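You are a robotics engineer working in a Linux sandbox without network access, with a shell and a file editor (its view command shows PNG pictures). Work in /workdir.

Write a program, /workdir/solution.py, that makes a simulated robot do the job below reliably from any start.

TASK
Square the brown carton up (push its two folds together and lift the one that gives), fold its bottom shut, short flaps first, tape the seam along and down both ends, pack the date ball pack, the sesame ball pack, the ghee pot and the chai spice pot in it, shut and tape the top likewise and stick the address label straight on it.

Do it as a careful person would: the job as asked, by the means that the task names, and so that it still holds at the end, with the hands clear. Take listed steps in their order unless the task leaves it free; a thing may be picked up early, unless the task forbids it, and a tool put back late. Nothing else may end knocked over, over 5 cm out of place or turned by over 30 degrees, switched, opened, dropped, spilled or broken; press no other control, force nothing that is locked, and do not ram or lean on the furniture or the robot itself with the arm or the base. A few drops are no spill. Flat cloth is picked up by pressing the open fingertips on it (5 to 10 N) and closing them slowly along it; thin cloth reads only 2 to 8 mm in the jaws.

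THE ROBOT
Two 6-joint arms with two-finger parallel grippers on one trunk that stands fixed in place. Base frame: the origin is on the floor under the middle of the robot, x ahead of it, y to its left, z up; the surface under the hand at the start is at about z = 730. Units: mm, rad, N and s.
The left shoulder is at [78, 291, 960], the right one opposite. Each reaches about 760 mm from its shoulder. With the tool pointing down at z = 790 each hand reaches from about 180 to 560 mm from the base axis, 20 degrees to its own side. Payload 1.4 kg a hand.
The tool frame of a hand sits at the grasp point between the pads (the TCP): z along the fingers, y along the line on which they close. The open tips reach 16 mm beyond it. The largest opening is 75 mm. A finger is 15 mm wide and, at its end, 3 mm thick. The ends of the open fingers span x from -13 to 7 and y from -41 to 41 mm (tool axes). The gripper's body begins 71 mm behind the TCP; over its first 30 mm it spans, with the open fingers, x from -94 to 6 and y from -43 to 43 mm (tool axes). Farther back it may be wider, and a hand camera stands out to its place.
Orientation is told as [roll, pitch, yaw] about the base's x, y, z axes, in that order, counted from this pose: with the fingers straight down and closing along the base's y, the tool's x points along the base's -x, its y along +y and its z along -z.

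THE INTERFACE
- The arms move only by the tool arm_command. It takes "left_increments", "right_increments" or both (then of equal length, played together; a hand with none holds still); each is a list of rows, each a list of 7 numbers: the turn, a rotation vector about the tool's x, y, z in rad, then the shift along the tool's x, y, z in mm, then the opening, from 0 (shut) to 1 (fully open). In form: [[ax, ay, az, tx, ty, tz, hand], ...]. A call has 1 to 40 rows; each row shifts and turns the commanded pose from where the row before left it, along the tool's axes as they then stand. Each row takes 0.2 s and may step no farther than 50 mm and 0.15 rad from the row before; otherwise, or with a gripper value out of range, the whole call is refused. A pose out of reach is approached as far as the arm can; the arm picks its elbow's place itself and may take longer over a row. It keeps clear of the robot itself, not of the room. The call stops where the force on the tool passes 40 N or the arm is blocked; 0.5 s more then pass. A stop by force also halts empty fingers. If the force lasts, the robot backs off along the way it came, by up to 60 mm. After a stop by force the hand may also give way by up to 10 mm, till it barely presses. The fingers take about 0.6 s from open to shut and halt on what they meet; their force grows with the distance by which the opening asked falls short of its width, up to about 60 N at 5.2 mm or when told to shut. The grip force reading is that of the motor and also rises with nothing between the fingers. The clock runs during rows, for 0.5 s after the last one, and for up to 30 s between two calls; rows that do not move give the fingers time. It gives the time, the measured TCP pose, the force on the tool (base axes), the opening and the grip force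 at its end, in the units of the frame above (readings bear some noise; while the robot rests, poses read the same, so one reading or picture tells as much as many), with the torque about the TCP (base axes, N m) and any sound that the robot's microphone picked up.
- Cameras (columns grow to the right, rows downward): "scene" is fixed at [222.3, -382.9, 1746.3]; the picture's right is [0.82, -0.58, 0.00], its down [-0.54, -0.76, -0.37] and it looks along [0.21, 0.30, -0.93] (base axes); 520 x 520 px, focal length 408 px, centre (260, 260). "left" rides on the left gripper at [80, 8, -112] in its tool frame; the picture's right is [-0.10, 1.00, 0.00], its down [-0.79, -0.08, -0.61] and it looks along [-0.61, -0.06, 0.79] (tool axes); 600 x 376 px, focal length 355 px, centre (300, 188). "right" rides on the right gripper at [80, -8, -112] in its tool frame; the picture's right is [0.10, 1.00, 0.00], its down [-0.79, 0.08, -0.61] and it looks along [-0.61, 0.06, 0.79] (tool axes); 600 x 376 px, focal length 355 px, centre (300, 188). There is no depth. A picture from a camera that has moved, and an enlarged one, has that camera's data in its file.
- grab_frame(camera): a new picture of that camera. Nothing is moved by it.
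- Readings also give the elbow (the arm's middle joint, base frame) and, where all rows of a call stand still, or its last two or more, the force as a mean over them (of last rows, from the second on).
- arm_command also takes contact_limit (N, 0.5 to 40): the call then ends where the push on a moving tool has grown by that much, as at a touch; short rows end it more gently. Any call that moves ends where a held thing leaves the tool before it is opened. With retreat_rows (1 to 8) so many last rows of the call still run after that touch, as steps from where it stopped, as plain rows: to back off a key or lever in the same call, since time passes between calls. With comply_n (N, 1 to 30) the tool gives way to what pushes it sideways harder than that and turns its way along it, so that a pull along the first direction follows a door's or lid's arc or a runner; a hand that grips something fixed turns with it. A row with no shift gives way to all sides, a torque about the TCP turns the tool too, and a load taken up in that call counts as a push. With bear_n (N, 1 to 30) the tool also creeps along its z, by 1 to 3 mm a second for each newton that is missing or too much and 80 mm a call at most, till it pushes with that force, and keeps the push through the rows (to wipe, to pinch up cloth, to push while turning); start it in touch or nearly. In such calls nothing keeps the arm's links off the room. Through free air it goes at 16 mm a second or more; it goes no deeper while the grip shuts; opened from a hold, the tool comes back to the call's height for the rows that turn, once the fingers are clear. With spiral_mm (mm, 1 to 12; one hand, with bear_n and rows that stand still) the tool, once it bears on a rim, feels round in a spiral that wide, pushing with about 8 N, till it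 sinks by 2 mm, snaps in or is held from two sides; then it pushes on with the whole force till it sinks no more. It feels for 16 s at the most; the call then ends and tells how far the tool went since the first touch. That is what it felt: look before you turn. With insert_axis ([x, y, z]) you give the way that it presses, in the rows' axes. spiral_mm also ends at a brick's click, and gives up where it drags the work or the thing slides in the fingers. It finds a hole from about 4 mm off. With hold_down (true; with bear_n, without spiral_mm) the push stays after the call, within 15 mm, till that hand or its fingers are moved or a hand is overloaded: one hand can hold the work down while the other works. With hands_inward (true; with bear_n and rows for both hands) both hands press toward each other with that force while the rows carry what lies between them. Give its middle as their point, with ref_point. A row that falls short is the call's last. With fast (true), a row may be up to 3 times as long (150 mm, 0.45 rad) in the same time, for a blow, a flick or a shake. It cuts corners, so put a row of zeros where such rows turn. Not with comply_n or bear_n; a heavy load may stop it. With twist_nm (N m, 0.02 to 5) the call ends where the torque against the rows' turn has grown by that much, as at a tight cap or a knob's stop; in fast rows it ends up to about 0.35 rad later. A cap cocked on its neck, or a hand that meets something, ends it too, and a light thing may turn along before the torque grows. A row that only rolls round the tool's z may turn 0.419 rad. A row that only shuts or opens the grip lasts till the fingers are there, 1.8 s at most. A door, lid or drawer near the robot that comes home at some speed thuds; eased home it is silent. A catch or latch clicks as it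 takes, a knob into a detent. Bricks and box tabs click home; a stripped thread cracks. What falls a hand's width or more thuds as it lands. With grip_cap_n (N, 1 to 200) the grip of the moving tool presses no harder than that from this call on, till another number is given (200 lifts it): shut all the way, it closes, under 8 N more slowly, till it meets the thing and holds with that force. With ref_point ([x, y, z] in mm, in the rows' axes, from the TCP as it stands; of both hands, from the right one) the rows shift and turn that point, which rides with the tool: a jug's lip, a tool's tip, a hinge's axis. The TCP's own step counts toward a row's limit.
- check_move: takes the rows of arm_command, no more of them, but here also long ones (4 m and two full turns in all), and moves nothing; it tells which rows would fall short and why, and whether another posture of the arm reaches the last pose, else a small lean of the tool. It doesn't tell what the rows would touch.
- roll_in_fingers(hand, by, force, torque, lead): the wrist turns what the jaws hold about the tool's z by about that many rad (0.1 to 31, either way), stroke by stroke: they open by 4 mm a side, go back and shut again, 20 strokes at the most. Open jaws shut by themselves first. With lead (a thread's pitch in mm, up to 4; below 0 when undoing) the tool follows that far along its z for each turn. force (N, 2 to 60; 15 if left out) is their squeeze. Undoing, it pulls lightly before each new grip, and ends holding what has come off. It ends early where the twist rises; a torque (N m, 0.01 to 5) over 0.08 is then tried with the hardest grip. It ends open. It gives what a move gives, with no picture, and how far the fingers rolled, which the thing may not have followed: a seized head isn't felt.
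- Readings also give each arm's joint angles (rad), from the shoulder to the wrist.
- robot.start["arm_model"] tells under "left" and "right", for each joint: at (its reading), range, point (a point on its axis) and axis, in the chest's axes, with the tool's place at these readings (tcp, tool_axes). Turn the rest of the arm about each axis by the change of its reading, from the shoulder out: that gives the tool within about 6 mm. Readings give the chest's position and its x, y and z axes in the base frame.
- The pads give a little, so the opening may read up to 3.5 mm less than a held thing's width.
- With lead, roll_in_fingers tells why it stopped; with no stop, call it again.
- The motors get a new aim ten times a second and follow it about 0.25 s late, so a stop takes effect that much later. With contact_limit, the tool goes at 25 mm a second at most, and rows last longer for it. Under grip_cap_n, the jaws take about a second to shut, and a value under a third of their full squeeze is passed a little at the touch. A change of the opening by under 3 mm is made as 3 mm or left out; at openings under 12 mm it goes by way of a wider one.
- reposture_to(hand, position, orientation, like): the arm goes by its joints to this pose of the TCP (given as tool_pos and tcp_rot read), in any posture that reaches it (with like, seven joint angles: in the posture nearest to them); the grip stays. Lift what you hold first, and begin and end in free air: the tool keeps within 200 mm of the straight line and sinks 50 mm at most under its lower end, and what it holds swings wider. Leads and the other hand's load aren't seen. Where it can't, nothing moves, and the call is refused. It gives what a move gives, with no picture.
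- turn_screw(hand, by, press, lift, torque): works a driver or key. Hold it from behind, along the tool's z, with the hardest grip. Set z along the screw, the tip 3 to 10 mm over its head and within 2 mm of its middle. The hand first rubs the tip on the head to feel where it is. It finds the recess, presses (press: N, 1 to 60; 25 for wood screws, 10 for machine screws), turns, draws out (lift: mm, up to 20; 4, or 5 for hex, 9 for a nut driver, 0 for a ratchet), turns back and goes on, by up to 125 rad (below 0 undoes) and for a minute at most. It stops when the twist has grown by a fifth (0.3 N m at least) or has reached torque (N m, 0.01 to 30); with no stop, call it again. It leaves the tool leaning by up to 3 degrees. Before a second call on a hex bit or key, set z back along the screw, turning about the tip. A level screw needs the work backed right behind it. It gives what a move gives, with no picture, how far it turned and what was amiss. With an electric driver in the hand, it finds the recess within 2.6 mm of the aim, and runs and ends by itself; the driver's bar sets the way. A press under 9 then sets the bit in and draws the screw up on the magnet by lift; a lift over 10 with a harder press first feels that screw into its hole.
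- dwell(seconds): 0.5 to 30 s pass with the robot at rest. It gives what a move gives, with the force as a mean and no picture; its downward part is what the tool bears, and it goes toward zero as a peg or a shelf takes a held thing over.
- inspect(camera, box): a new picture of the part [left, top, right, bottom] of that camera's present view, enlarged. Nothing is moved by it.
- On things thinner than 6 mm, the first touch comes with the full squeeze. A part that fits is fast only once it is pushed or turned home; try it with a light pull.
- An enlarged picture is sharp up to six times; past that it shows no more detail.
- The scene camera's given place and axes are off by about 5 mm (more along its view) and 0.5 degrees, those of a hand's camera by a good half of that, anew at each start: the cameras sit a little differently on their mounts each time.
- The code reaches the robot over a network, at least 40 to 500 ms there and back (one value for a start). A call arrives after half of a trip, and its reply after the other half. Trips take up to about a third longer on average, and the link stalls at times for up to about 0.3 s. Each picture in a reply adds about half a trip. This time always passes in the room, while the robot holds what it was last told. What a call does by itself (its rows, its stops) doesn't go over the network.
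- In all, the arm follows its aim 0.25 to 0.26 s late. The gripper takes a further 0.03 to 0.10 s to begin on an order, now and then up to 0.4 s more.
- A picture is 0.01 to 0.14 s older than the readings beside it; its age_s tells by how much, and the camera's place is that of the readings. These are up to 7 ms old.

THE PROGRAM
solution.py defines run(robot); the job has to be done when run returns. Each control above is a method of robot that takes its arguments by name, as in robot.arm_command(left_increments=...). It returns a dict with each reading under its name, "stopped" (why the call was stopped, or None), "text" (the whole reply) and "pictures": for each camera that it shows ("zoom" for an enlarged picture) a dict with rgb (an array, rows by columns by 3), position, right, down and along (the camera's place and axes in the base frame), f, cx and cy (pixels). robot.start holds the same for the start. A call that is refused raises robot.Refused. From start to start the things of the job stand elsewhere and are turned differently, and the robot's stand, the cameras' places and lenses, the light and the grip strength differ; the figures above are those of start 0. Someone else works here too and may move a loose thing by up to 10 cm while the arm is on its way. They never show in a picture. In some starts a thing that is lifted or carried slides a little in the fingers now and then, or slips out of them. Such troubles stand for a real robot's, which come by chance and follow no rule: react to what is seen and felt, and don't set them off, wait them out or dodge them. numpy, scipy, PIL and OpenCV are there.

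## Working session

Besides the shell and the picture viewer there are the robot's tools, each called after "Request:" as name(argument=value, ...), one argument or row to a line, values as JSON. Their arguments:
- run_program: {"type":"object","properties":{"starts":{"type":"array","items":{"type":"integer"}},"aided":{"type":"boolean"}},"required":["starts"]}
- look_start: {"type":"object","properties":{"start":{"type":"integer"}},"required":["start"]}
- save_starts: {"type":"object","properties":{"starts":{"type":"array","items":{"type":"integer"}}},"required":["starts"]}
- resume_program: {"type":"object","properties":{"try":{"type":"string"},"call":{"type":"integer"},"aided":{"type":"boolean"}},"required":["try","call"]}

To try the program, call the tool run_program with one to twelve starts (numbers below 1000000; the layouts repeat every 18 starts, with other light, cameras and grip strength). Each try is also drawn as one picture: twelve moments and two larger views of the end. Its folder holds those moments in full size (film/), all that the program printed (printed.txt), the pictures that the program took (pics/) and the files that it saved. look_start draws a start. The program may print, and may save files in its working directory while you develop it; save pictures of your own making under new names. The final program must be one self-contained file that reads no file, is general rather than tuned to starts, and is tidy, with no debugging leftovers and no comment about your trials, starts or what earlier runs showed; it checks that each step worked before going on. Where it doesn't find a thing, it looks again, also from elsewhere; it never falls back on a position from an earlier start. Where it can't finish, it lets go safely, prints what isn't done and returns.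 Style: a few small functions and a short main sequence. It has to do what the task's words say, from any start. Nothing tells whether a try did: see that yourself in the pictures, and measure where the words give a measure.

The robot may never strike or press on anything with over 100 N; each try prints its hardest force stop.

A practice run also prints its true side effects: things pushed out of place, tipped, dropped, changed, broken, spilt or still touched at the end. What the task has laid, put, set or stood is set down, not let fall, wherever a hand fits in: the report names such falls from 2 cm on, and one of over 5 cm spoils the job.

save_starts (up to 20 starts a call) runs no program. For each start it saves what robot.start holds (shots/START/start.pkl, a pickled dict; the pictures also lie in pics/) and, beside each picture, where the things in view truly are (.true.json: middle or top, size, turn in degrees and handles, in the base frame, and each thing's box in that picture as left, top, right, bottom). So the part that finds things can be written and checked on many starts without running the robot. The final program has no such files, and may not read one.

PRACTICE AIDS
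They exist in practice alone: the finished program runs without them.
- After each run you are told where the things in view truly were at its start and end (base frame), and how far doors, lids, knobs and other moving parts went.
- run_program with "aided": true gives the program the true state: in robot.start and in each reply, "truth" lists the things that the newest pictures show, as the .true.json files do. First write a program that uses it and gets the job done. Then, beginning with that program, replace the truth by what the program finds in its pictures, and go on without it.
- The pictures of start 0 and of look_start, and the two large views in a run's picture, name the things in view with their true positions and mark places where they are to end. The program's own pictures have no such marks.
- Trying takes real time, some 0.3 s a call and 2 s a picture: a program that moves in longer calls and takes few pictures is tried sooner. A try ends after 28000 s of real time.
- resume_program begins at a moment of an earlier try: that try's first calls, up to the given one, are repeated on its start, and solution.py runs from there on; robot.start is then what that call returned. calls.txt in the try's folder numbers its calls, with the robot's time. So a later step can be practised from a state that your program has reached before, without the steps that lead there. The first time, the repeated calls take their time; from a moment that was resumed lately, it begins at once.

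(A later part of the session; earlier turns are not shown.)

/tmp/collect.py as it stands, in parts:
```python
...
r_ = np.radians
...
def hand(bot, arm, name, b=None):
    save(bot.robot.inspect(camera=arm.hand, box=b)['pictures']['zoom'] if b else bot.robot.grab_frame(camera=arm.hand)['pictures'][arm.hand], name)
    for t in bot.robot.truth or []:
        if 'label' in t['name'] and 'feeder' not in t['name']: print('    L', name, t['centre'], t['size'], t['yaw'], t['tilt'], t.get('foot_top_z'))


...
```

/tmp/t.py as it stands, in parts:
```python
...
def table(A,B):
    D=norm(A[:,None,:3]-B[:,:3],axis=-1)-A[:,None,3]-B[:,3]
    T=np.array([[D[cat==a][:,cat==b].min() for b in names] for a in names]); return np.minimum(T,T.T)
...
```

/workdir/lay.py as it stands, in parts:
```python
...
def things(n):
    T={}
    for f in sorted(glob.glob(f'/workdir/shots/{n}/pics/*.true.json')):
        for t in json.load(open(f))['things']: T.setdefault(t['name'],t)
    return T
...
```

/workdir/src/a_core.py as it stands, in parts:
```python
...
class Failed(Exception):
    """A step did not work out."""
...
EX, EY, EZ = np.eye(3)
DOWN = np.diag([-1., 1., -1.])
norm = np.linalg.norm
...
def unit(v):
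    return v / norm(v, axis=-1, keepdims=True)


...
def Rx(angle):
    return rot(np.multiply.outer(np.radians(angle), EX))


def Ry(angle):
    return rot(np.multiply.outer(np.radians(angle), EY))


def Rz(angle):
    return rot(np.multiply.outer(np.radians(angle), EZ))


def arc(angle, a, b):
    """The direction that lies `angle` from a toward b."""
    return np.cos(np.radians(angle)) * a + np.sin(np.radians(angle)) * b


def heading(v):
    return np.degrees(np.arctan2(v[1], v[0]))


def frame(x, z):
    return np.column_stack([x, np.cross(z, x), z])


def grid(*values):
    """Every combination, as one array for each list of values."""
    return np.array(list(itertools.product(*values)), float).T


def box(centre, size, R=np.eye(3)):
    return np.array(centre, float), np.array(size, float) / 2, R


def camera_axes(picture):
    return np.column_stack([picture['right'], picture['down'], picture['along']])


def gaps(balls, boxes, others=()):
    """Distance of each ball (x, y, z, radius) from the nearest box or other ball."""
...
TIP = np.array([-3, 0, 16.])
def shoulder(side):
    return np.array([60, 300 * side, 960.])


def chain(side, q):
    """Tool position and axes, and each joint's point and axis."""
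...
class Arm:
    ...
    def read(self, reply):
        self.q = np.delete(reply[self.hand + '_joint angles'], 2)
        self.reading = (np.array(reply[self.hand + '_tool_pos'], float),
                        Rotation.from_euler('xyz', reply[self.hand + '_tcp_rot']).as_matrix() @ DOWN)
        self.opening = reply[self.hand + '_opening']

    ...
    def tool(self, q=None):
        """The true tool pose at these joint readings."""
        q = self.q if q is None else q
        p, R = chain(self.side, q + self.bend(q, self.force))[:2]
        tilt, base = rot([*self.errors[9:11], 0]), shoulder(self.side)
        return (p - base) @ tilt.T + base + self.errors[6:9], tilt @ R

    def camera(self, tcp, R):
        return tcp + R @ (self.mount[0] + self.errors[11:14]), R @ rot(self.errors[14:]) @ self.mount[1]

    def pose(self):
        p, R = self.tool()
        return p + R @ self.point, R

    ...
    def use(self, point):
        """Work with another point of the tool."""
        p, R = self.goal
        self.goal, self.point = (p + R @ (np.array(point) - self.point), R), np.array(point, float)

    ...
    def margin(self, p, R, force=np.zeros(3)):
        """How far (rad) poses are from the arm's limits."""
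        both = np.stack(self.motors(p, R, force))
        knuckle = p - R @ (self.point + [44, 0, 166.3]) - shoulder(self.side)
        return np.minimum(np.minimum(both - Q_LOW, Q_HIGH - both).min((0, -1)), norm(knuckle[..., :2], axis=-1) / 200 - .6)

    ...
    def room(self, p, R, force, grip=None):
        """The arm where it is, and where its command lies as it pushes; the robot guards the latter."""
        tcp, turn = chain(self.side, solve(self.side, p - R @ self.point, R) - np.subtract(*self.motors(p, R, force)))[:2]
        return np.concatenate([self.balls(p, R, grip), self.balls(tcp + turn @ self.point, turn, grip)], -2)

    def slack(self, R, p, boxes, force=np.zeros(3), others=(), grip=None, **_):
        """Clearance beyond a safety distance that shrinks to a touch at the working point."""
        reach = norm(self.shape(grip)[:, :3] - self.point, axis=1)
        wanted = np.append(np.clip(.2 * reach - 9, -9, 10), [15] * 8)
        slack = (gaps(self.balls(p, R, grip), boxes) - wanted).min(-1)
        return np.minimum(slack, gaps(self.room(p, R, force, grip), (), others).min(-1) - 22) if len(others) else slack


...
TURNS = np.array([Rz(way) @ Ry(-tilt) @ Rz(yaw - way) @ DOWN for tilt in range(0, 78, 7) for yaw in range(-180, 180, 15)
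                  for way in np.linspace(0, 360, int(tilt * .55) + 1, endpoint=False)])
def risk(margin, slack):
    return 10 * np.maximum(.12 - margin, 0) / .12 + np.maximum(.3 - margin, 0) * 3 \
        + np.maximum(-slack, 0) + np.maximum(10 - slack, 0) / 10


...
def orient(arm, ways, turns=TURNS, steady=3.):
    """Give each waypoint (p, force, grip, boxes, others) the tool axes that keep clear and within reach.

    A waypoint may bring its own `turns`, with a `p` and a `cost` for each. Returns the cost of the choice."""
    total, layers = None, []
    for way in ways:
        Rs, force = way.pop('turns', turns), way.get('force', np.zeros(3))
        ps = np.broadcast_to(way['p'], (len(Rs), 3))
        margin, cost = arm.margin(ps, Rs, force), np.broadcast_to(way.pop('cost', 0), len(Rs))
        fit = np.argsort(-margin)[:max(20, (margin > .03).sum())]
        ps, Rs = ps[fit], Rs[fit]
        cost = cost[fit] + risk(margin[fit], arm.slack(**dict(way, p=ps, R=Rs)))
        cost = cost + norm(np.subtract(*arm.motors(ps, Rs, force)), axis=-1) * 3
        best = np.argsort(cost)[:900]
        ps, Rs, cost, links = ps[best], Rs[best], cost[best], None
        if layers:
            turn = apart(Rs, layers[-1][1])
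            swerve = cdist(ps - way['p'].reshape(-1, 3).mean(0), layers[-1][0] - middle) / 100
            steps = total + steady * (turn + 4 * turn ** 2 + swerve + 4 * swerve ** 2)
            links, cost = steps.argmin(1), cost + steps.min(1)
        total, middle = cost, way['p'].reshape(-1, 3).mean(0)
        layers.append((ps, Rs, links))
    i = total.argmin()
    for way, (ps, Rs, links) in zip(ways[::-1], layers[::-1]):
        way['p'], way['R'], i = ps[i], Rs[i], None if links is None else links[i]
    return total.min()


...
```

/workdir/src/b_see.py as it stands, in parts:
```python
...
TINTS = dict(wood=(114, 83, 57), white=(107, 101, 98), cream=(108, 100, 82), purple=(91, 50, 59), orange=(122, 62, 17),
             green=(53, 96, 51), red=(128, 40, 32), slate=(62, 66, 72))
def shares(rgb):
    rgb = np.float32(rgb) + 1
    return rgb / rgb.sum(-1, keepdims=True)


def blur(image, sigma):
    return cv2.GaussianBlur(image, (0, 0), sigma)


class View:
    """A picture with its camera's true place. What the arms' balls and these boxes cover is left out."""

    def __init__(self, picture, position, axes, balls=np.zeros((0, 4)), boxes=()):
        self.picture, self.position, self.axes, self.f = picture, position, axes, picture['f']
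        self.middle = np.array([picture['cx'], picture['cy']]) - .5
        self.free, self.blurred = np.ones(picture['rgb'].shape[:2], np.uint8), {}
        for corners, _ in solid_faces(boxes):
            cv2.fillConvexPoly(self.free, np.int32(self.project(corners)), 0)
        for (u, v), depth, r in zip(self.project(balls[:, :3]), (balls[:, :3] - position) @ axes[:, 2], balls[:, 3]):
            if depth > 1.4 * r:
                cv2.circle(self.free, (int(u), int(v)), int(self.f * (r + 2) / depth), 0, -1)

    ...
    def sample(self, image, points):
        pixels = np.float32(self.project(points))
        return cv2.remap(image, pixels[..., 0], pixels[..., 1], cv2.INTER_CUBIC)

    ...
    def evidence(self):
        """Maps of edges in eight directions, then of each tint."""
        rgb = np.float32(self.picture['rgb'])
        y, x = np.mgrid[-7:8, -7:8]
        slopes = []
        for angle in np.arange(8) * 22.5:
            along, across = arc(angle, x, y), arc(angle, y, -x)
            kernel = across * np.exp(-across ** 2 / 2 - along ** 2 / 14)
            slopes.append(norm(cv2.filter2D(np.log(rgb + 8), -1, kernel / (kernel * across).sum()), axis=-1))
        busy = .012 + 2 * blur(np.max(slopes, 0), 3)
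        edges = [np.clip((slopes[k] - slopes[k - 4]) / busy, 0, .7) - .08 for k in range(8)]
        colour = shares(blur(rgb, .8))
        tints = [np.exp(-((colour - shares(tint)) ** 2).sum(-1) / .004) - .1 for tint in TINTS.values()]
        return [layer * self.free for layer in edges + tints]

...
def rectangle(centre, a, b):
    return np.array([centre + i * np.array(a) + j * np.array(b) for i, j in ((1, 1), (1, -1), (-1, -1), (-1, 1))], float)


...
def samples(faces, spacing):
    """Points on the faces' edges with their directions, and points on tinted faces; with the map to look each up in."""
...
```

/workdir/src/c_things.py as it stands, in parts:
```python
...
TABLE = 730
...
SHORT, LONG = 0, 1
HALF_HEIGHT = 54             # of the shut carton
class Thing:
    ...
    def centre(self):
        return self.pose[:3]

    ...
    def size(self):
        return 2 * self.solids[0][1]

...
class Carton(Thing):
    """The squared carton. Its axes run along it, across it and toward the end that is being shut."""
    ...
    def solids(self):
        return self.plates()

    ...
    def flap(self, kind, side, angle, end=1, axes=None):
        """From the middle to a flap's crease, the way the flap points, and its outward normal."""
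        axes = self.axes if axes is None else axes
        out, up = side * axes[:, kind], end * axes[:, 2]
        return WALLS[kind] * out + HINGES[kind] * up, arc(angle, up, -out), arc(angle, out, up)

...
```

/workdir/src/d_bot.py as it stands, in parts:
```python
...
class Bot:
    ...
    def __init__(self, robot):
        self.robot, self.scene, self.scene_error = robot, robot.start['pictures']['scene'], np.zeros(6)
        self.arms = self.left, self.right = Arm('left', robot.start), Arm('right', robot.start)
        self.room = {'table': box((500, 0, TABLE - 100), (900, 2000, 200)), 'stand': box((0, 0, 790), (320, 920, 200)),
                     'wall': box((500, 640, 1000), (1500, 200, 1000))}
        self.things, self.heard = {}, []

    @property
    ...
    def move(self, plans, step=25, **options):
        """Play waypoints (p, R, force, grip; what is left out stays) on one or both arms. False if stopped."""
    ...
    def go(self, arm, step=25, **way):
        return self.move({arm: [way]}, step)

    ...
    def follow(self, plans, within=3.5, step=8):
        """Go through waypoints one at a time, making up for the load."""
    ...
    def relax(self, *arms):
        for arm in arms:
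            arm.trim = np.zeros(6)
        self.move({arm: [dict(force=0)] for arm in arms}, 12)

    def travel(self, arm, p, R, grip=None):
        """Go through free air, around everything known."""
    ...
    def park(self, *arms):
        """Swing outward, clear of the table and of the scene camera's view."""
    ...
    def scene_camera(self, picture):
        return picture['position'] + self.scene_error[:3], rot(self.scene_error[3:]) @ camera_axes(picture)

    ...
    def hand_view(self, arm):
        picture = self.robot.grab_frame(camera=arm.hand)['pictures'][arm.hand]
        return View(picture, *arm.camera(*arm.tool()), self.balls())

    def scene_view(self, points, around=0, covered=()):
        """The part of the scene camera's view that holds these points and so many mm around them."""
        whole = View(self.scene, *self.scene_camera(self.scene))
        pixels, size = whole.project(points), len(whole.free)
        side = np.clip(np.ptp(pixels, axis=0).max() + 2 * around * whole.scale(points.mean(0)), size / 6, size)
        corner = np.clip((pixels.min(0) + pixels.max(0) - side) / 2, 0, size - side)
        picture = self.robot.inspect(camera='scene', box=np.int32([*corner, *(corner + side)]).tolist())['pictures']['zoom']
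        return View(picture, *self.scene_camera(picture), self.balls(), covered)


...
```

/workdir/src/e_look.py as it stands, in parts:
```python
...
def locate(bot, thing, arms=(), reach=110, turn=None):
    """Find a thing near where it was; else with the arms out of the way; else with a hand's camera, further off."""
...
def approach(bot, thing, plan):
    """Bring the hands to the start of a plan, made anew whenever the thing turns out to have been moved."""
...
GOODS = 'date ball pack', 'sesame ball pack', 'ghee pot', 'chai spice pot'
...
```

View /workdir/v/a.png

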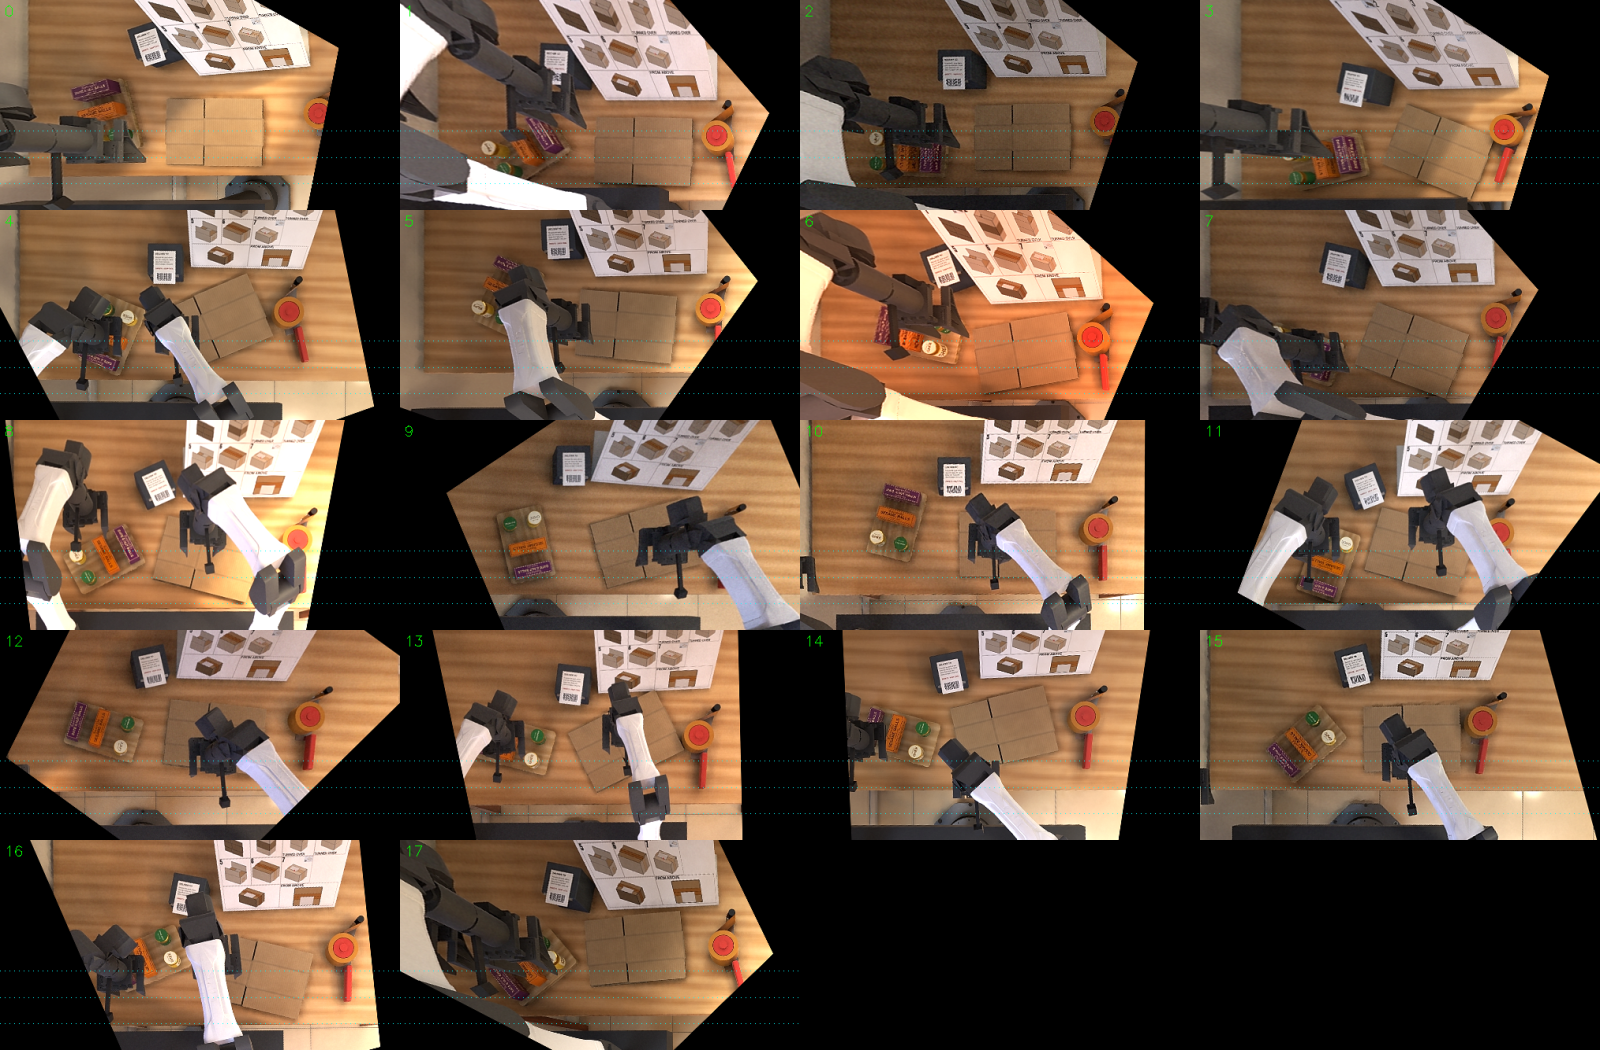

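```bash
cd /workdir && python3 - <<'E'
s=open('src/b_see.py').read()
s=s.replace("def __init__(self, picture, position, axes, balls=np.zeros((0, 4)), boxes=()):\n        self.picture, self.position, self.axes, self.f = picture, position, axes, picture['f']",
"def __init__(self, picture, position, axes, gain=1, balls=np.zeros((0, 4)), boxes=()):\n        self.picture, self.position, self.axes, self.f, self.gain = picture, position, axes, picture['f'], gain")
s=s.replace("colour = shares(blur(rgb, .8))","colour = shares(blur(rgb, .8) * self.gain)")
s=s.replace('''class View:''','''def white_balance(picture):
    """The gains that give the table top its own colour."""
    view = View(picture, picture['position'], camera_axes(picture))
    colours = shares(view.sample(picture['rgb'], grid(range(300, 700, 8), range(-500, 500, 8), [TABLE]).T[None])[0])
    colours = colours[colours[:, 0] - colours[:, 2] > .13]
    return shares(TINTS['wood']) / np.median(colours, 0) if len(colours) > 50 else 1


class View:''')
open('src/b_see.py','w').write(s)
s=open('src/d_bot.py').read()
s=s.replace("        self.things, self.heard = {}, []\n","        self.gains = {camera: white_balance(picture) for camera, picture in robot.start['pictures'].items()}\n        self.things, self.heard = {}, []\n")
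s=s.replace("*arm.camera(*arm.tool()), self.balls())","*arm.camera(*arm.tool()), self.gains[arm.hand], self.balls())").replace("self.scene_camera(picture), self.balls(), covered","self.scene_camera(picture), self.gains['scene'], self.balls(), covered")
open('src/d_bot.py','w').write(s)
E
cat > src/f_square.py <<'E'


# ---------------------------------------------------------------- squaring and turning the carton

LYING = Rx(-90)              # the bottom flaps point at the robot


def finger(side, opening):
    return TIP + [0, side * (opening / 2 + 1.5), 0]


def orient_pair(plans, steady=3):
    """Orient two hands that work at the same time, each out of the other's way."""
    first, second = plans
    for way, mate in zip(plans[first], plans[second]):
        home = unit(unit((shoulder(second.side) - mate['p']) * [1, 1, 0]) + EZ)
        way['others'] = [(*(mate['p'] + d * home), d / 4 - 15) for d in (30, 70, 120, 180)]
    for arm, other in ((first, second), (second, first), (first, second)):
        orient(arm, plans[arm], steady=steady)
        for way, mate in zip(plans[other], plans[arm]):
            way['others'] = arm.room(mate['p'], mate['R'], mate['force'], mate.get('grip'))
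    return plans


def squaring_ways(bot):
    """The left hand backs one fold. The right one presses the other toward it and leads it up and over."""
    flat, (left, right) = bot.carton, bot.arms
    across, along, boxes = flat.axes[:, 0], -flat.axes[:, 1], bot.boxes('carton', 'table')
    middle = np.append(flat.centre[:2], TABLE)
    shift = max((0, -15, -30), key=lambda d: min(gaps(np.append(middle + d * across + 205 * along, 0), boxes), 40))
    fold = middle - 185 * along
    x, up = grid(range(-125, 126, 25), range(0, 154, 17))
    leaning = np.column_stack([fold + np.outer(x, across) + np.outer(up, arc(135, along, EZ)), 0 * x])
    slide = max(range(0, 80, 10), key=lambda d: min(gaps(leaning + np.append(d * along, 0), boxes).min(), 30))
    left.use(TIP + [0, -3, 0])
    right.use(TIP + [0, -20, 0])
    plans, fold = {left: [], right: []}, fold + shift * across
    for off, height, angle, press, lift in ((14, 90, 0, 0, 0), (14, 8, 0, 0, 0), (8, 0, 0, 0, 0), (0, 0, 0, 3, 0), (0, 0, 2, 18, 0),
                                            (0, 0, 10, 18, 1), (0, 0, 20, 14, 1.5), (0, 0, 35, 9, 2), (0, 0, 55, 7, 2.5), (0, 0, 75, 10, 2),
                                            (0, 0, 86, 12, 2), *((0, 0, a, 10, 1.5) for a in (95, 105, 115, 125, 130)),
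                                            (0, 0, 120, 6, .8), (0, 0, 110, 5, .5), (0, 0, 100, 4, 0), (0, 0, 90, 3, 0)):
        at, spoke = fold + np.interp(angle, (20, 75), (0, slide)) * along + height * EZ, arc(max(angle, 2), along, EZ)
        force = lift * arc(angle, EZ, -along) - press * spoke
        for arm, p, push, tilt in ((left, at - off * along + 4.5 * EZ, -(force @ along) * along - 2 * (press > 3) * EZ, -20),
                                   (right, at + (220 + off) * along + 150 * spoke + 5 * EZ, force, np.interp(angle, (35, 75), (20, 0)))):
            leans = np.arange(-5, 31, 5)
            plans[arm].append(dict(p=p, force=push, grip=(arm is right) * 40 / 75, boxes=boxes, cost=abs(leans - 5) / 30,
                                   turns=flat.axes @ Rx(tilt) @ Ry(-leans) @ DOWN))
    del plans[left][11:]
    for arm, ways in plans.items():
        orient(arm, ways, steady=30)
    return plans


def feel_table(bot, plans):
    """Touch the table beside each fold, and correct the heights of the plans by it."""
    bot.follow({arm: ways[1:2] for arm, ways in plans.items()}, 2)
    bot.move({arm: [dict(p=ways[1]['p'] - 12 * EZ, force=-5 * EZ, grip=ways[1]['grip'] * 1.4)] for arm, ways in plans.items()}, 3)
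    for arm, ways in plans.items():
        tcp, R = arm.tool()
        lowest = min((tcp + R @ (x, y * (arm.opening / 2 + 3), 16))[2] for x in (-9, 3) for y in (1, -1))
        for way in ways:
            way['p'] = way['p'] + np.clip(lowest - TABLE, -12, 12) * EZ
    bot.move({arm: ways[1:2] for arm, ways in plans.items()}, 5)


def square(bot):
    left, right = bot.arms
    plans = approach(bot, bot.carton, lambda: squaring_ways(bot))
    feel_table(bot, plans)
    bot.follow({arm: ways[1:3] for arm, ways in plans.items()}, 1, 4)
    for i in range(3, 11):
        bot.move({arm: [ways[i]] for arm, ways in plans.items()}, 5)
    fold, along = left.pose()[0], -bot.carton.axes[:, 1]
    bot.go(left, 6, p=left.goal[0] - 15 * along + 12 * EZ, force=0)
    bot.go(left, p=left.goal[0] - 45 * along + 110 * EZ)
    risen = right.pose()[0][2] - TABLE
    bot.park(left)
    for way in plans[right][11:]:
        bot.go(right, 5, **way)
    bot.go(right, 3, p=right.goal[0] + 25 * EZ + 15 * along, force=0)
    bot.go(right, p=right.goal[0] + 50 * EZ + 15 * along)
    shift = (fold - bot.carton.centre) @ along + 112
    bot.things['carton'] = Carton([*(bot.carton.centre + shift * along)[:2], TABLE + 79, bot.carton.pose[3] + 90], LYING)
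    bot.park()
    locate(bot, bot.carton, reach=50, turn=15)


def best_spot(bot, half, yaws, cost):
    """The pose (x, y, yaw) that leaves room around a carton of this half size and suits the left hand."""
    x, y, yaw = grid(range(360, 500, 10), range(-330, -50, 10), yaws)
    centres = np.column_stack([x, y, TABLE + 0 * x])
    rim = samples([(rectangle(0 * EZ, half[0] * EX, half[1] * EY), None)], 40)[0] @ Rz(yaw).transpose(0, 2, 1) + centres[:, None]
    tight = sum(np.maximum(-gaps(np.dstack([rim + h * EZ, r + 0 * rim[..., 0]]), bot.boxes('carton', 'table')).min(1), 0)
                for h, r in ((6, 15), (70, 35)))
    best = np.argmin(norm(centres - shoulder(1), axis=1) + 1.5 * np.maximum(405 - x, 0) + 8 * tight + cost(centres, yaw))
    return x[best], y[best], yaw[best]


def pinch_ways(bot, stops, room):
    """A fingertip's corner on each end wall, so that the carton can swing between them. Stops: (middle, yaw, force)."""
    stops = [(*stops[0][:2], 0, 28), (*stops[0][:2], 0, 6), *((*stop, 0) for stop in stops), (*stops[-1][:2], 0, 1), (*stops[-1][:2], 0, 28)]
    plans = {}
    for arm in bot.arms:
        arm.use(TIP)
        plans[arm] = []
        for middle, yaw, force, off in stops:
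            out = arm.side * Rz(yaw)[:, 0]
            flush = np.maximum(.2 - abs(out @ TURNS)[:, :2].min(1), 0)
            plans[arm].append(dict(p=middle + (114 + off) * out, force=-force * out, bear=out * (force > 0), grip=0, out=out, cost=10 * flush,
                                   boxes=bot.boxes('carton') + [box(middle, (220, *room), Rz(yaw))]))
    for way in itertools.chain(*orient_pair(plans, steady=20).values()):
        way['p'] = way['p'] + way['R'] @ (np.sign(way['out'] @ way['R']) * [6, 3, 0])
    return plans


def lead(bot, stops, room):
    """Pinch the carton and lead it through the stops that a function of its pose gives."""
    plans = approach(bot, bot.carton, lambda: pinch_ways(bot, stops(bot.carton), room))
    bot.follow({arm: ways[1:] for arm, ways in plans.items()})


def between(a, b, count):
    return [(pose[:3], pose[3], 4) for pose in np.linspace(a, b, count)]


def drag(bot, x, y, yaw, room=(160, 260)):
    """Slide the carton over the table."""
    carton = bot.carton
    goal = np.array([x, y, carton.pose[2], yaw])
    lead(bot, lambda _: between(carton.pose, goal, 3 + int(abs(yaw - carton.pose[3]) / 12)), room)
    carton.pose = goal
    bot.park()
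    locate(bot, carton, reach=50, turn=15)


def lay_ready(bot):
    """Bring the lying carton to where both hands can work on it."""
    drag(bot, *best_spot(bot, (114, 126), range(85, 126, 8), lambda centres, yaw: abs(yaw - 110)), room=(255, 160))


def stand_up(bot):
    """Lift the lying carton near its bottom end, so that it hangs bottom up, and stand it where it is to be taped."""
    x, y, yaw = bot.station

    def stops(carton):
        start = np.append(carton.at(0, 0, 36), carton.pose[3])
        high, over = start + [*(-15 * carton.axes[:2, 2]), 112, 0], np.array([x, y, TABLE + 188, yaw])
        return between(start, high, 5) + between(high, over, 4)[1:] + [(np.array([x, y, TABLE + z]), yaw, 3) for z in (172, 160)]
    lead(bot, stops, (290, 290))
    bot.carton.pose, bot.carton.stance = np.array([x, y, TABLE + 126, yaw]), np.eye(3)
    bot.park()
    locate(bot, bot.carton, reach=50, turn=20)


def turn_over(bot):
    """Lift the carton below and beside its middle: its shut end swings down."""
    x, y, yaw = bot.station

    def stops(carton):
        start, side = np.append(carton.at(0, -16, -36), carton.pose[3]), Rz(yaw)[:, 1]
        edge = np.array([x, y, TABLE]) - 78 * side
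        landing = [edge + 130 * arc(a, EZ, side) + h * EZ for a, h in ((8, 22), (12, -1), (24, -2), (36, -2), (46, -2))]
        high = start + [0, 0, 78, 0]
        return between(start, high, 5) + between(high, np.r_[landing[0][:2], high[2], yaw], 3)[1:] + [(p, yaw, 4) for p in landing]
    lead(bot, stops, (290, 290))
    bot.things['carton'] = carton = Carton([x, y, TABLE + 52, yaw], np.eye(3))
    carton.angles.update({flap: 90. for flap in carton.angles if flap[0] < 0})
    bot.park()
    locate(bot, carton, reach=60, turn=20)


def straighten(bot):
    """Bring the standing carton back to its station if it has strayed."""
    for _ in range(2):
        miss = np.subtract(bot.station, bot.carton.pose[[0, 1, 3]])
        if norm(miss[:2]) > 18 or abs(miss[2]) > 4:
            drag(bot, *(bot.station + np.clip(miss, -3, 3)))
E
cat > src/g_fold.py <<'E'


# ---------------------------------------------------------------- folding

def flap_way(bot, kind, side, angle, radius, force=0, shift=0, off=5, grip=0, both=False):
    """A fingertip on a flap's outer face."""
    carton = bot.carton
    crease, along, normal = carton.flap(kind, side, angle)
    folded = {(1, kind, s): angle for s in ((1, -1) if both else (side,))}
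    return dict(p=carton.centre + crease + radius * along + shift * carton.axes[:, 1 - kind] + off * normal,
                force=-force * normal, grip=grip, boxes=bot.boxes('carton') + carton.boxes(folded))


def straddle(carton, side, tilts, lean=0):
    """Tool axes whose fingers close across the carton, the +y finger toward one long wall."""
    return carton.axes @ Rz(90 - 90 * side) @ Rx(-lean) @ Ry(-np.array(tilts)) @ DOWN


def back_off(bot, *arms, by=50):
    bot.relax(*arms)
    bot.move({arm: [dict(p=arm.goal[0] - by * arm.goal[1][:, 2])] for arm in arms}, 15)


def crease_short_flap(bot, pusher):
    """Bend a short flap in while the other hand pins the lying carton. Between the long flaps it keeps the carton square."""
    carton, holder = bot.carton, bot.right if pusher is bot.left else bot.left

    def plan():
        for arm in bot.arms:
            arm.use(TIP)
        tilt, yaw = grid(range(0, 31, 6), range(-180, 180, 15))
        top, turns = carton.at(45 * holder.side, -79, 0), Rz(yaw) @ Ry(-tilt) @ DOWN
        pin = [dict(p=top + h * EZ, force=-f * EZ, bear=EZ * (f > 0), grip=.7, boxes=bot.boxes(), turns=turns,
                    cost=abs(turns[:, :, 1] @ carton.axes[:, 2]) * 3) for h, f in ((45, 0), (5, 0), (0, 8), (0, 20))]
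        orient(holder, pin, steady=50)
        others = holder.room(pin[-1]['p'], pin[-1]['R'], pin[-1]['force'], .7)
        push = [dict(flap_way(bot, SHORT, pusher.side, a, 55, min(2.3 * i, 4.5), 15, 4 if i else 25), others=others)
                for i, a in enumerate((0, 0, 12, 24, 36, 48, 60, 72))]
        orient(pusher, push)
        return {holder: pin, pusher: push}
    plans = approach(bot, carton, plan)
    bot.follow({holder: plans[holder][1:]})
    bot.follow({pusher: plans[pusher][1:]})
    bot.relax(pusher)
    bot.move({pusher: [dict(way, force=0) for way in plans[pusher][-2::-1]]}, 15)
    back_off(bot, holder)
    carton.angles[1, SHORT, pusher.side] = 36


def fold_short_flaps(bot):
    """Fold both at once; a crease springs back, so they go far beyond level."""
    carton = bot.carton

    def plan():
        plans, start = {}, max(min(carton.angles[1, SHORT, side] for side in (1, -1)) - 8, 0)
        for arm, end in ((bot.left, 100), (bot.right, 160)):
            arm.use(TIP)
            angles = [start, start, *np.linspace(start + 6, 98, 8), *np.linspace(98, end, 5)[1:]]
            plans[arm] = [flap_way(bot, SHORT, arm.side, a, 55, min(2 * i, 4.5), off=5 if i else 24, both=True)
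                          for i, a in enumerate(angles)]
        return orient_pair(plans)
    plans = approach(bot, carton, plan)
    bot.follow({arm: ways[1:] for arm, ways in plans.items()})
    bot.relax(*plans)
    bot.move({arm: [dict(way, force=0) for way in ways[:4:-1]] for arm, ways in plans.items()}, 12)
    back_off(bot, *plans)
    carton.angles.update({(1, SHORT, 1): 56, (1, SHORT, -1): 92})


LONG_ANGLES = 0, 0, 8, 18, 30, 45, 60, 75, 88


def fold_near_flap(bot):
    """The left hand holds its short flap down and backs the far wall, while the right one folds the near long flap."""
    carton, (left, right) = bot.carton, bot.arms

    def plan():
        left.use(finger(-1, 62))
        brace = [dict(flap_way(bot, SHORT, 1, a, 35, f, -15, off, 62 / 75), boxes=bot.boxes('carton'))
                 for a, f, off in ((60, 0, 30), (60, 0, 30), (65, 1, 4), (85, 3, 3), (102, 5, 3))]
        orient(left, brace, straddle(carton, -1, range(30, 65, 5)))
        for way, back in zip(brace, (75, 0)):
            way['p'] = way['p'] - back * way['R'][:, 2] - 8 * carton.axes[:, 1]
        return {left: brace}
    bot.park(right)
    brace, across = approach(bot, carton, plan)[left], carton.axes[:, 1]
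    bot.follow({left: brace[1:]})
    carton.angles[1, SHORT, 1] = 100
    right.use(finger(-1, 66))
    near = [dict(flap_way(bot, LONG, 1, a, 57, min(3 * i, 7), 62, 4 if i else 22, 66 / 75), others=bot.other(right))
            for i, a in enumerate(LONG_ANGLES)]
    orient(right, near, straddle(carton, 1, range(-30, 45, 5), 20))
    bot.start({right: near})
    bot.follow({right: near[1:], left: [dict(force=brace[-1]['force'] - (way['force'] @ across) * across) for way in near[1:]]})
    carton.angles[1, LONG, 1] = 88


def fold_far_flap(bot):
    """The right hand holds the near flap down and backs the near wall, while the left one folds the far long flap."""
    carton, (left, right) = bot.carton, bot.arms
    across = carton.axes[:, 1]
    right.trim = np.zeros(6)
    for radius in (50, 43, 36):
        right.use(finger(-1, radius + 8))
        bot.go(right, 4, **flap_way(bot, LONG, 1, 90, radius, 11, 62, 2, (radius + 8) / 75))
    bot.relax(left)
    bot.go(left, p=left.goal[0] - 95 * left.goal[1][:, 2] - 6 * across)
    carton.angles[1, SHORT, 1] = 88
    left.use(TIP)
    far = [flap_way(bot, LONG, -1, a, 60, min(2.6 * i, 7.5), 62, 5 if i else 24) for i, a in enumerate(LONG_ANGLES)]
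    brace = [dict(force=-11 * EZ - (way['force'] @ across) * across, bear=EZ) for way in far]
    for way, mate in zip(far, brace):
        way['others'] = right.room(*right.goal, mate['force'])
    orient(left, far)
    bot.start({left: far})
    bot.follow({left: far[1:], right: brace[1:]})
    bot.relax(left, right)
    bot.move({arm: [dict(p=arm.goal[0] + 65 * EZ - 30 * arm.side * across)] for arm in bot.arms}, 10)
    carton.angles.update({(1, LONG, side): 46 for side in (1, -1)})
E
cat > src/h_gun.py <<'E'


# ---------------------------------------------------------------- picking and placing

def hold(arm, thing, at, turn):
    """Note that the TCP holds a thing at this point of it, with these axes."""
    balls = thing.balls()
    arm.grasp = at, turn
    arm.held = np.column_stack([(balls[:, :3] - at) @ turn, balls[:, 3]])
    arm.mass, arm.centre = thing.mass, (thing.heavy - at) @ turn


def let_go(arm):
    arm.mass, arm.held = 0, np.zeros((0, 4))


ROLL, ROLLER = np.array([35.5, 8.5, 0]), np.array([141.5, -50.5, 0])
FOREHAND = np.array([-52, -16.5, -2]), Ry(-45) @ DOWN
BACKHAND = np.array([-44, -16.5, -2]), Ry(-14) @ Rz(180) @ DOWN


def pick_gun(bot, at, turn):
    right, gun = bot.right, bot.things['tape gun']
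    right.use(np.zeros(3))
    ways = approach(bot, gun, lambda: {right: [dict(p=gun.centre + gun.axes @ at + h * EZ, R=gun.axes @ turn, grip=55 / 75)
                                               for h in (75, 25, 0)]})[right]
    bot.follow({right: ways[1:]}, 1.5, 12)
    bot.go(right, grip=0)
    if not 17 < right.opening < 26:
        raise Failed('the tape gun is not in the fingers')
    del bot.things[gun.name]
    hold(right, gun, at, turn)
    right.force, right.trim = 9.81 * gun.mass * -EZ, np.zeros(6)
    bot.go(right, 10, p=ways[-1]['p'] + 30 * EZ, force=0)
    bot.go(right, p=ways[-1]['p'] + 90 * EZ)
    return gun


def place_gun(bot, gun, pose):
    right, (at, turn) = bot.right, bot.right.grasp
    gun.pose = pose
    p = gun.centre + gun.axes @ at
    right.use(np.zeros(3))
    bot.travel(right, p + 70 * EZ, gun.axes @ turn)
    bot.follow({right: [dict(p=p + 12 * EZ)]}, 1.5, 12)
    bot.go(right, 4, p=p - 2 * EZ)
    let_go(right)
    bot.go(right, 4)
    bot.go(right, grip=55 / 75)
    bot.go(right, 15, p=p + 80 * EZ)
    bot.things[gun.name] = gun


def turn_gun(bot):
    """The wrist cannot take the gun backhand as it lies; lay it anew where it can."""
    right, gun = bot.right, bot.things['tape gun']
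    right.use(np.zeros(3))
    dx, dy, yaw = grid(range(-80, 21, 20), range(-40, 161, 20), range(20, 90, 5))
    axes = Rz(yaw)
    centres = gun.centre + gun.axes @ ROLL + np.column_stack([dx, dy, 0 * dx]) - axes @ ROLL
    cost = np.hypot(dx, dy) / 150 + yaw / 100
    for at, turn in (FOREHAND, BACKHAND):
        hold(right, gun, at, turn)
        for h in (0, 90):
            p, R = centres + axes @ at + h * EZ, axes @ turn
            cost += risk(right.margin(p, R), right.slack(R, p, bot.boxes(gun.name, 'table')) - 25 - 50 * (h == 0))
    let_go(right)
    place_gun(bot, pick_gun(bot, *FOREHAND), np.append(centres[cost.argmin()], yaw[cost.argmin()]))


def return_gun(bot):
    place_gun(bot, pick_gun(bot, *FOREHAND), bot.gun_home)


# ---------------------------------------------------------------- taping

LEG = 48
TAPE_IN = ((-160, -LEG, 184), (-134, -LEG, 184), (-126, -LEG, 184, (2, 0)), *((-126, z, 184, (5, 0)) for z in (-LEG, -28, -8)),
           (-126, 6, 182, (.5, 0)), (-122, 18, 178), (-102, 17, 172), (-102, 12, 172, (0, -2)),
           *((x, 12, 170, (0, -8)) for x in (-102, -75, -45, -20)))
TAPE_OUT = (*((x, 12, 165 - x / 4, (0, -7)) for x in (10, 40, 70, 102)), (104, 12, 140, (0, -1)), (118, 16, 136), (132, 10, 130),
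            (132, -8, 126), (126, -8, 124, (-2, 0)), *((126, z, 124, (-4.5, 0)) for z in (-8, -28, -LEG)),
            (126, -LEG, 124, (-1, 0)), (150, -LEG, 128), (190, 10 - LEG, 135), (225, 25 - LEG, 140))


def gun_way(centre, axes, x, z, pitch, push=(0, 0)):
    """The roller's axle over the seam: x from the carton's middle, z from its top; the push along both."""
    force = axes @ [push[0], 0, push[1]]
    return dict(p=centre + axes @ [x, 0, HALF_HEIGHT + z], R=axes @ frame(arc(pitch, EZ, -EX), EY) @ BACKHAND[1],
                force=force, bear=force / max(norm(push), 1e-9))


def choose_station(bot):
    """Where the carton is to stand: the gun must get round it, and the left hand into it."""
    right = bot.right
    hold(right, bot.things['tape gun'], *BACKHAND)
    right.use((ROLLER - BACKHAND[0]) @ BACKHAND[1])

    def cost(centres, yaw):
        total = 2 * np.maximum(129 - yaw, 0) ** 2 + abs(yaw - 130)
        for stop, z in itertools.product((TAPE_IN[0], TAPE_IN[3], TAPE_IN[10], TAPE_OUT[3], TAPE_OUT[11]), (52, 126)):
            way = gun_way(centres + z * EZ, Rz(yaw), *stop)
            total += 15 * risk(right.margin(way['p'], way['R'], way['force']),
                               right.slack(way['R'], way['p'], bot.boxes('carton', 'tape gun', 'table')))
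        return total
    bot.station = np.array(best_spot(bot, (114, 79), range(121, 140, 3), cost))
    let_go(right)


def hold_flaps(bot, others):
    """Press both long flaps shut with the left hand's open fingers."""
    carton, left = bot.carton, bot.left
    left.use(TIP)
    ways = [dict(p=carton.at(60, 0, HALF_HEIGHT + h), force=-f * EZ, bear=EZ * (f > 0), grip=g / 75, boxes=bot.boxes('carton'), others=others)
            for h, f, g in ((70, 0, 75), (40, 1, 75), (25, 6, 66), (12, 12, 54), (0, 18, 46))]
    orient(left, ways, straddle(carton, -1, range(20, 70, 5)), 50)
    return {left: ways}


def press_top(bot, others):
    """Hold the carton down with the left hand's shut fingers, beside the seam."""
    carton, left = bot.carton, bot.left
    x, y, k = grid((-10, 25, 60), (-62,), range(len(TURNS)))
    way = dict(p=carton.centre + np.column_stack([x, y, HALF_HEIGHT + 1 + 0 * x]) @ carton.axes.T, turns=TURNS[k.astype(int)],
               force=-13 * EZ, bear=EZ, grip=0, boxes=bot.boxes(), others=others)
    orient(left, [way])
    bot.travel(left, way['p'] + 25 * EZ, way['R'], 0)
    bot.follow({left: [dict(p=way['p'] + 4 * EZ), dict(way, force=-6 * EZ), way]})


def tape_seam(bot):
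    """Up the right end, along the seam and down the left end; then draw the gun off, which cuts the tape."""
    carton, (left, right) = bot.carton, bot.arms
    bot.park(left)
    gun = pick_gun(bot, *BACKHAND)
    right.use((ROLLER - right.grasp[0]) @ right.grasp[1])

    def ways(stops):
        return [gun_way(carton.centre, carton.axes, *stop) for stop in stops]

    def swept(stops):
        return np.vstack([right.room(way['p'], way['R'], way['force']) for way in ways(stops)])
    bot.follow({left: approach(bot, carton, lambda: hold_flaps(bot, swept(TAPE_IN[-2:])))[left][1:]})
    carton.angles.update({(1, kind, side): 90 for kind in (SHORT, LONG) for side in (1, -1)})
    bot.heard = []
    bot.start({right: ways(TAPE_IN)})
    bot.follow({right: ways(TAPE_IN)}, 3, 5)
    back_off(bot, left, by=80)
    press_top(bot, swept(TAPE_OUT[:-2:2]))
    bot.follow({right: ways(TAPE_OUT)}, 3, 5)
    back_off(bot, left)
    bot.park(left)
    place_gun(bot, gun, gun.pose)
    bot.park(right)
E
cat > src/i_pack.py <<'E'


# ---------------------------------------------------------------- packing

FLOOR = -44


def stow_ways(bot, thing, at, turn, xs, y, floor, yaws):
    """Down between the flaps, leaning as the hand needs room; at the end the thing is almost level."""
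    carton, ways = bot.carton, []
    length, width, height = thing.size
    boxes = bot.boxes('carton', 'table', thing.name) + carton.boxes()[:8]
    for h in (130 - floor + 15, 110 - floor * .75, 75 - floor * .5, 40 - floor * .25, 25, 0):
        free = h / 160
        leans = np.linspace(-1, 1, 5)
        x, dy, lean, pitch, yaw = grid(xs, (0, -y * free / 2), leans * (13 + 12 * free), leans * (450 / length + 4 + 22 * free), yaws)
        axes = carton.axes @ Rx(lean) @ Ry(pitch) @ Rz(yaw)
        low = abs(axes[:, 2]) @ thing.size / 2
        centres = carton.centre + np.column_stack([x, y + dy, floor + low + h]) @ carton.axes.T
        ways.append(dict(p=centres + axes @ at, turns=axes @ turn, boxes=boxes, grip=(width + 3) / 75,
                         cost=(low - height / 2) / (4 if h == 0 else 40)))
    return ways


def plan_packing(bot, thing, side, floor):
    """The hold that serves both to take a thing and to stow it."""
    left, plans = bot.left, []
    length, width, height = thing.size
    round_ = length == width
    left.use(np.zeros(3))
    for tilt in ((0, 15, 30, 42) if round_ else (25, 32, 39, 46)):
        turn = Ry(-tilt) @ DOWN
        at = np.array([0 if round_ else length / 2 - 14, 0, height / 2 - 19]) - turn @ TIP * [not round_, 0, 1]
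        axes = thing.axes @ Rz(np.arange(0, 360, 15 if round_ else 180))
        take = [dict(p=thing.centre + axes @ at + h * EZ, turns=axes @ turn, grip=(width + 20) / 75, boxes=bot.boxes(thing.name, 'board'))
                for h in (60, 0)]
        cost = orient(left, take, steady=50)
        hold(left, thing, at, turn)
        stow = stow_ways(bot, thing, at, turn, (0, 20, 40) if round_ else (-22, -12, 0), 32 * side, floor,
                         range(0, 360, 20) if round_ else (176, 180, 184))
        plans.append((cost + orient(left, stow), take, stow, (at, turn)))
        let_go(left)
    return min(plans, key=lambda plan: plan[0])[1:]


def pack(bot, name):
    """The packs go side by side on the floor, the pots on them."""
    left, carton, thing, number = bot.left, bot.carton, bot.things[name], GOODS.index(name)
    floor, width, chosen = FLOOR + 38 * (number > 1), thing.size[1], {}

    def plan():
        take, chosen['stow'], chosen['hold'] = plan_packing(bot, thing, (1, -1)[number % 2], floor)
        return {left: take}
    bot.follow({left: approach(bot, thing, plan)[left][1:]}, 1.5, 12)
    stow, (at, turn) = chosen['stow'], chosen['hold']
    bot.move({left: [dict(grip=0), {}, {}]}, grip_cap_n=18)
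    if abs(left.opening - width) > 5:
        raise Failed(f'the {name} is not in the fingers')
    del bot.things[name]
    hold(left, thing, at, turn)
    bot.go(left, 15, p=left.goal[0] + 70 * EZ)
    bot.travel(left, stow[0]['p'], stow[0]['R'])
    bot.follow({left: [dict(way, grip=0) for way in stow]}, 2.5, 12)
    let_go(left)
    axes = left.goal[1] @ turn.T
    thing.pose = np.r_[(left.goal[0] - axes @ at)[:2], carton.centre[2] + floor + thing.size[2] / 2, heading(axes[:, 0])]
    bot.move({left: [dict(grip=(width + 12) / 75), {}, {}]}, grip_cap_n=200)
    bot.follow({left: [dict(p=way['p'], R=way['R']) for way in stow[-2::-1]]}, 5, 12)
    bot.things[name] = thing


def pull_packs(bot):
    """Draw both packs toward the left end, where the hand had no room for them, so that the right flap can fold in."""
    carton, left = bot.carton, bot.left
    left.use(TIP)
    tilt, yaw = grid(range(30, 60, 4), (176, 180, 184))
    boxes = bot.boxes('carton', 'table', *GOODS[:2]) + carton.boxes()[:8]
    stops = ((-90, 150), (-95, 100), (-99, 50), (-101, 5), (-101, -24), (-84, -24), (-68, -24), (-76, -20), (-80, 20), (-85, 80), (-85, 150))
    ways = [dict(p=carton.at(x, 0, z), grip=56 / 75, boxes=boxes) for x, z in stops]
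    orient(left, ways, carton.axes @ Rz(yaw) @ Ry(-tilt) @ DOWN)
    bot.start({left: ways})
    bot.follow({left: ways[1:]}, 2.5, 12)
    for name, side in zip(GOODS, (1, -1)):
        bot.things[name].pose = np.append(carton.at(8, 32 * side, FLOOR + 19), carton.pose[3])
E
cat > src/j_label.py <<'E'


# ---------------------------------------------------------------- the label

PINCHED = 13                 # how far the fingertips reach onto the label's end
LABEL_SIDE = -31             # from the seam to the label's middle


def label_turn(way, pitch, skew, roll):
    """Tool axes for holding a label that runs this way and slopes down by `pitch`; it bends only about its width."""
    return Rz(way) @ Ry(pitch) @ Rz(skew) @ Ry(-90) @ Rz(roll) @ DOWN


def plan_label(bot, label):
    carton, left, plans = bot.carton, bot.left, []
    seam, boxes = -carton.axes[:, 0], bot.boxes()
    end, far = label.centre + (PINCHED - 57) * label.axes[:, 0], carton.at(-52, LABEL_SIDE, HALF_HEIGHT)
    for pitch, skew, roll in zip(*grid((8, 16, 24, 32), range(-60, 16, 15), (90, -90))):
        R = label_turn(label.pose[3], pitch, skew, roll)
        take = [dict(p=end - d * R[:, 2] + h * EZ, R=R, grip=.36, boxes=boxes) for d, h in ((40, 6), (15, 0), (0, 0))]
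        R = label_turn(heading(seam), 30, skew, roll)
        lay = [dict(p=far - (114 - PINCHED) * arc(slope, seam, -EZ) + h * EZ, R=R, grip=0, boxes=boxes)
               for slope, h in ((38, 22), (38, 0), (28, 0), (17, 0), (6, 0))]
        cost = pitch / 12 + sum(risk(left.margin(w['p'], w['R']), left.slack(**w)) for w in (take[0], take[-1], lay[0], lay[-1]))
        plans.append((cost, take, lay))
    return min(plans, key=lambda plan: plan[0])[1:]


def dab(bot, spots):
    """Press the label on with the right fingertips, spot by spot; wiping would drag the carton along."""
    carton, right = bot.carton, bot.right
    right.use(TIP)
    ways = [dict(p=carton.at(x, LABEL_SIDE + y, HALF_HEIGHT + 1 + h), force=-f * EZ, bear=EZ * (f > 0), grip=0,
                 boxes=bot.boxes(), others=bot.other(right)) for x, y in spots for h, f in ((14, 0), (0, 8))]
    orient(right, ways, steady=30)
    bot.travel(right, ways[0]['p'] + 20 * EZ, ways[0]['R'], 0)
    for above, on in zip(ways[::2], ways[1::2]):
        if right.force.any():
            bot.go(right, 6, p=right.goal[0] + 14 * EZ, force=0)
        bot.follow({right: [above]})
        bot.go(right, 5, **on)


def stick_label(bot):
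    left, label, chosen = bot.left, bot.things['label'], {}
    label.solids = label.solids[:1]
    left.use(TIP)

    def plan():
        take, chosen['lay'] = plan_label(bot, label)
        return {left: take}
    take, lay = approach(bot, label, plan)[left], chosen['lay']
    bot.follow({left: take[1:]}, 1.5)
    bot.go(left, grip=0)
    bot.move({left: [dict(p=take[-1]['p'] + h * EZ - d * label.axes[:, 0]) for d, h in ((3, 20), (12, 50), (25, 95))]}, 5)
    left.held = np.array([(*(TIP + (d * label.axes @ Ry(10)[:, 0]) @ take[0]['R']), 30) for d in (30, 60, 85)])
    bot.start({left: lay})
    let_go(left)
    bot.follow({left: lay[1:]}, 2, 5)
    dab(bot, [(-42, 0), (-10, 0)])
    bot.go(left, p=left.goal[0] + 6 * EZ, grip=12 / 75)
    bot.follow({left: [dict(p=left.goal[0] - d * left.goal[1][:, 2]) for d in (15, 30, 45)]}, 3, 4)
    bot.park(left)
    back_off(bot, bot.right, by=20)
    dab(bot, [(20, 0), (46, 24), (46, -24), (0, -24), (-42, -24), (-42, 24), (0, 24)])
    back_off(bot, bot.right)
    bot.park()
E
cat > src/k_main.py <<'E'


# ---------------------------------------------------------------- the job

def relook(bot):
    bot.park()
    return locate(bot, bot.carton)


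SHUT = [('fold the short flaps', fold_short_flaps), ('look', relook), ('fold the near flap', fold_near_flap), ('fold the far flap', fold_far_flap),
        ('look', relook), ('straighten', straighten), ('tape', tape_seam), ('look', relook)]
STEPS = [('find the things', survey), ('square the carton', square), ('choose', choose_station), ('lay ready', lay_ready),
         ('crease left', lambda bot: crease_short_flap(bot, bot.left)), ('crease right', lambda bot: crease_short_flap(bot, bot.right)),
         ('stand up', stand_up), ('turn gun', turn_gun), *SHUT, ('turn over', turn_over), ('straighten', straighten),
         *((name, functools.partial(pack, name=name)) for name in GOODS[:2]), ('pull', pull_packs),
         *((name, functools.partial(pack, name=name)) for name in GOODS[2:]), *SHUT, ('gun back', return_gun), ('look', relook), ('label', stick_label)]
E
python3 - <<'E'
s=open('/workdir/src/a_core.py').read()
s=s.replace("Rs, force = way.pop('turns', turns), way.get('force', np.zeros(3))","Rs, force = way.get('turns', turns), way.get('force', np.zeros(3))").replace("way.pop('cost', 0)","way.get('cost', 0)")
open('/workdir/src/a_core.py','w').write(s)
E
```

```text
(no output)
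```

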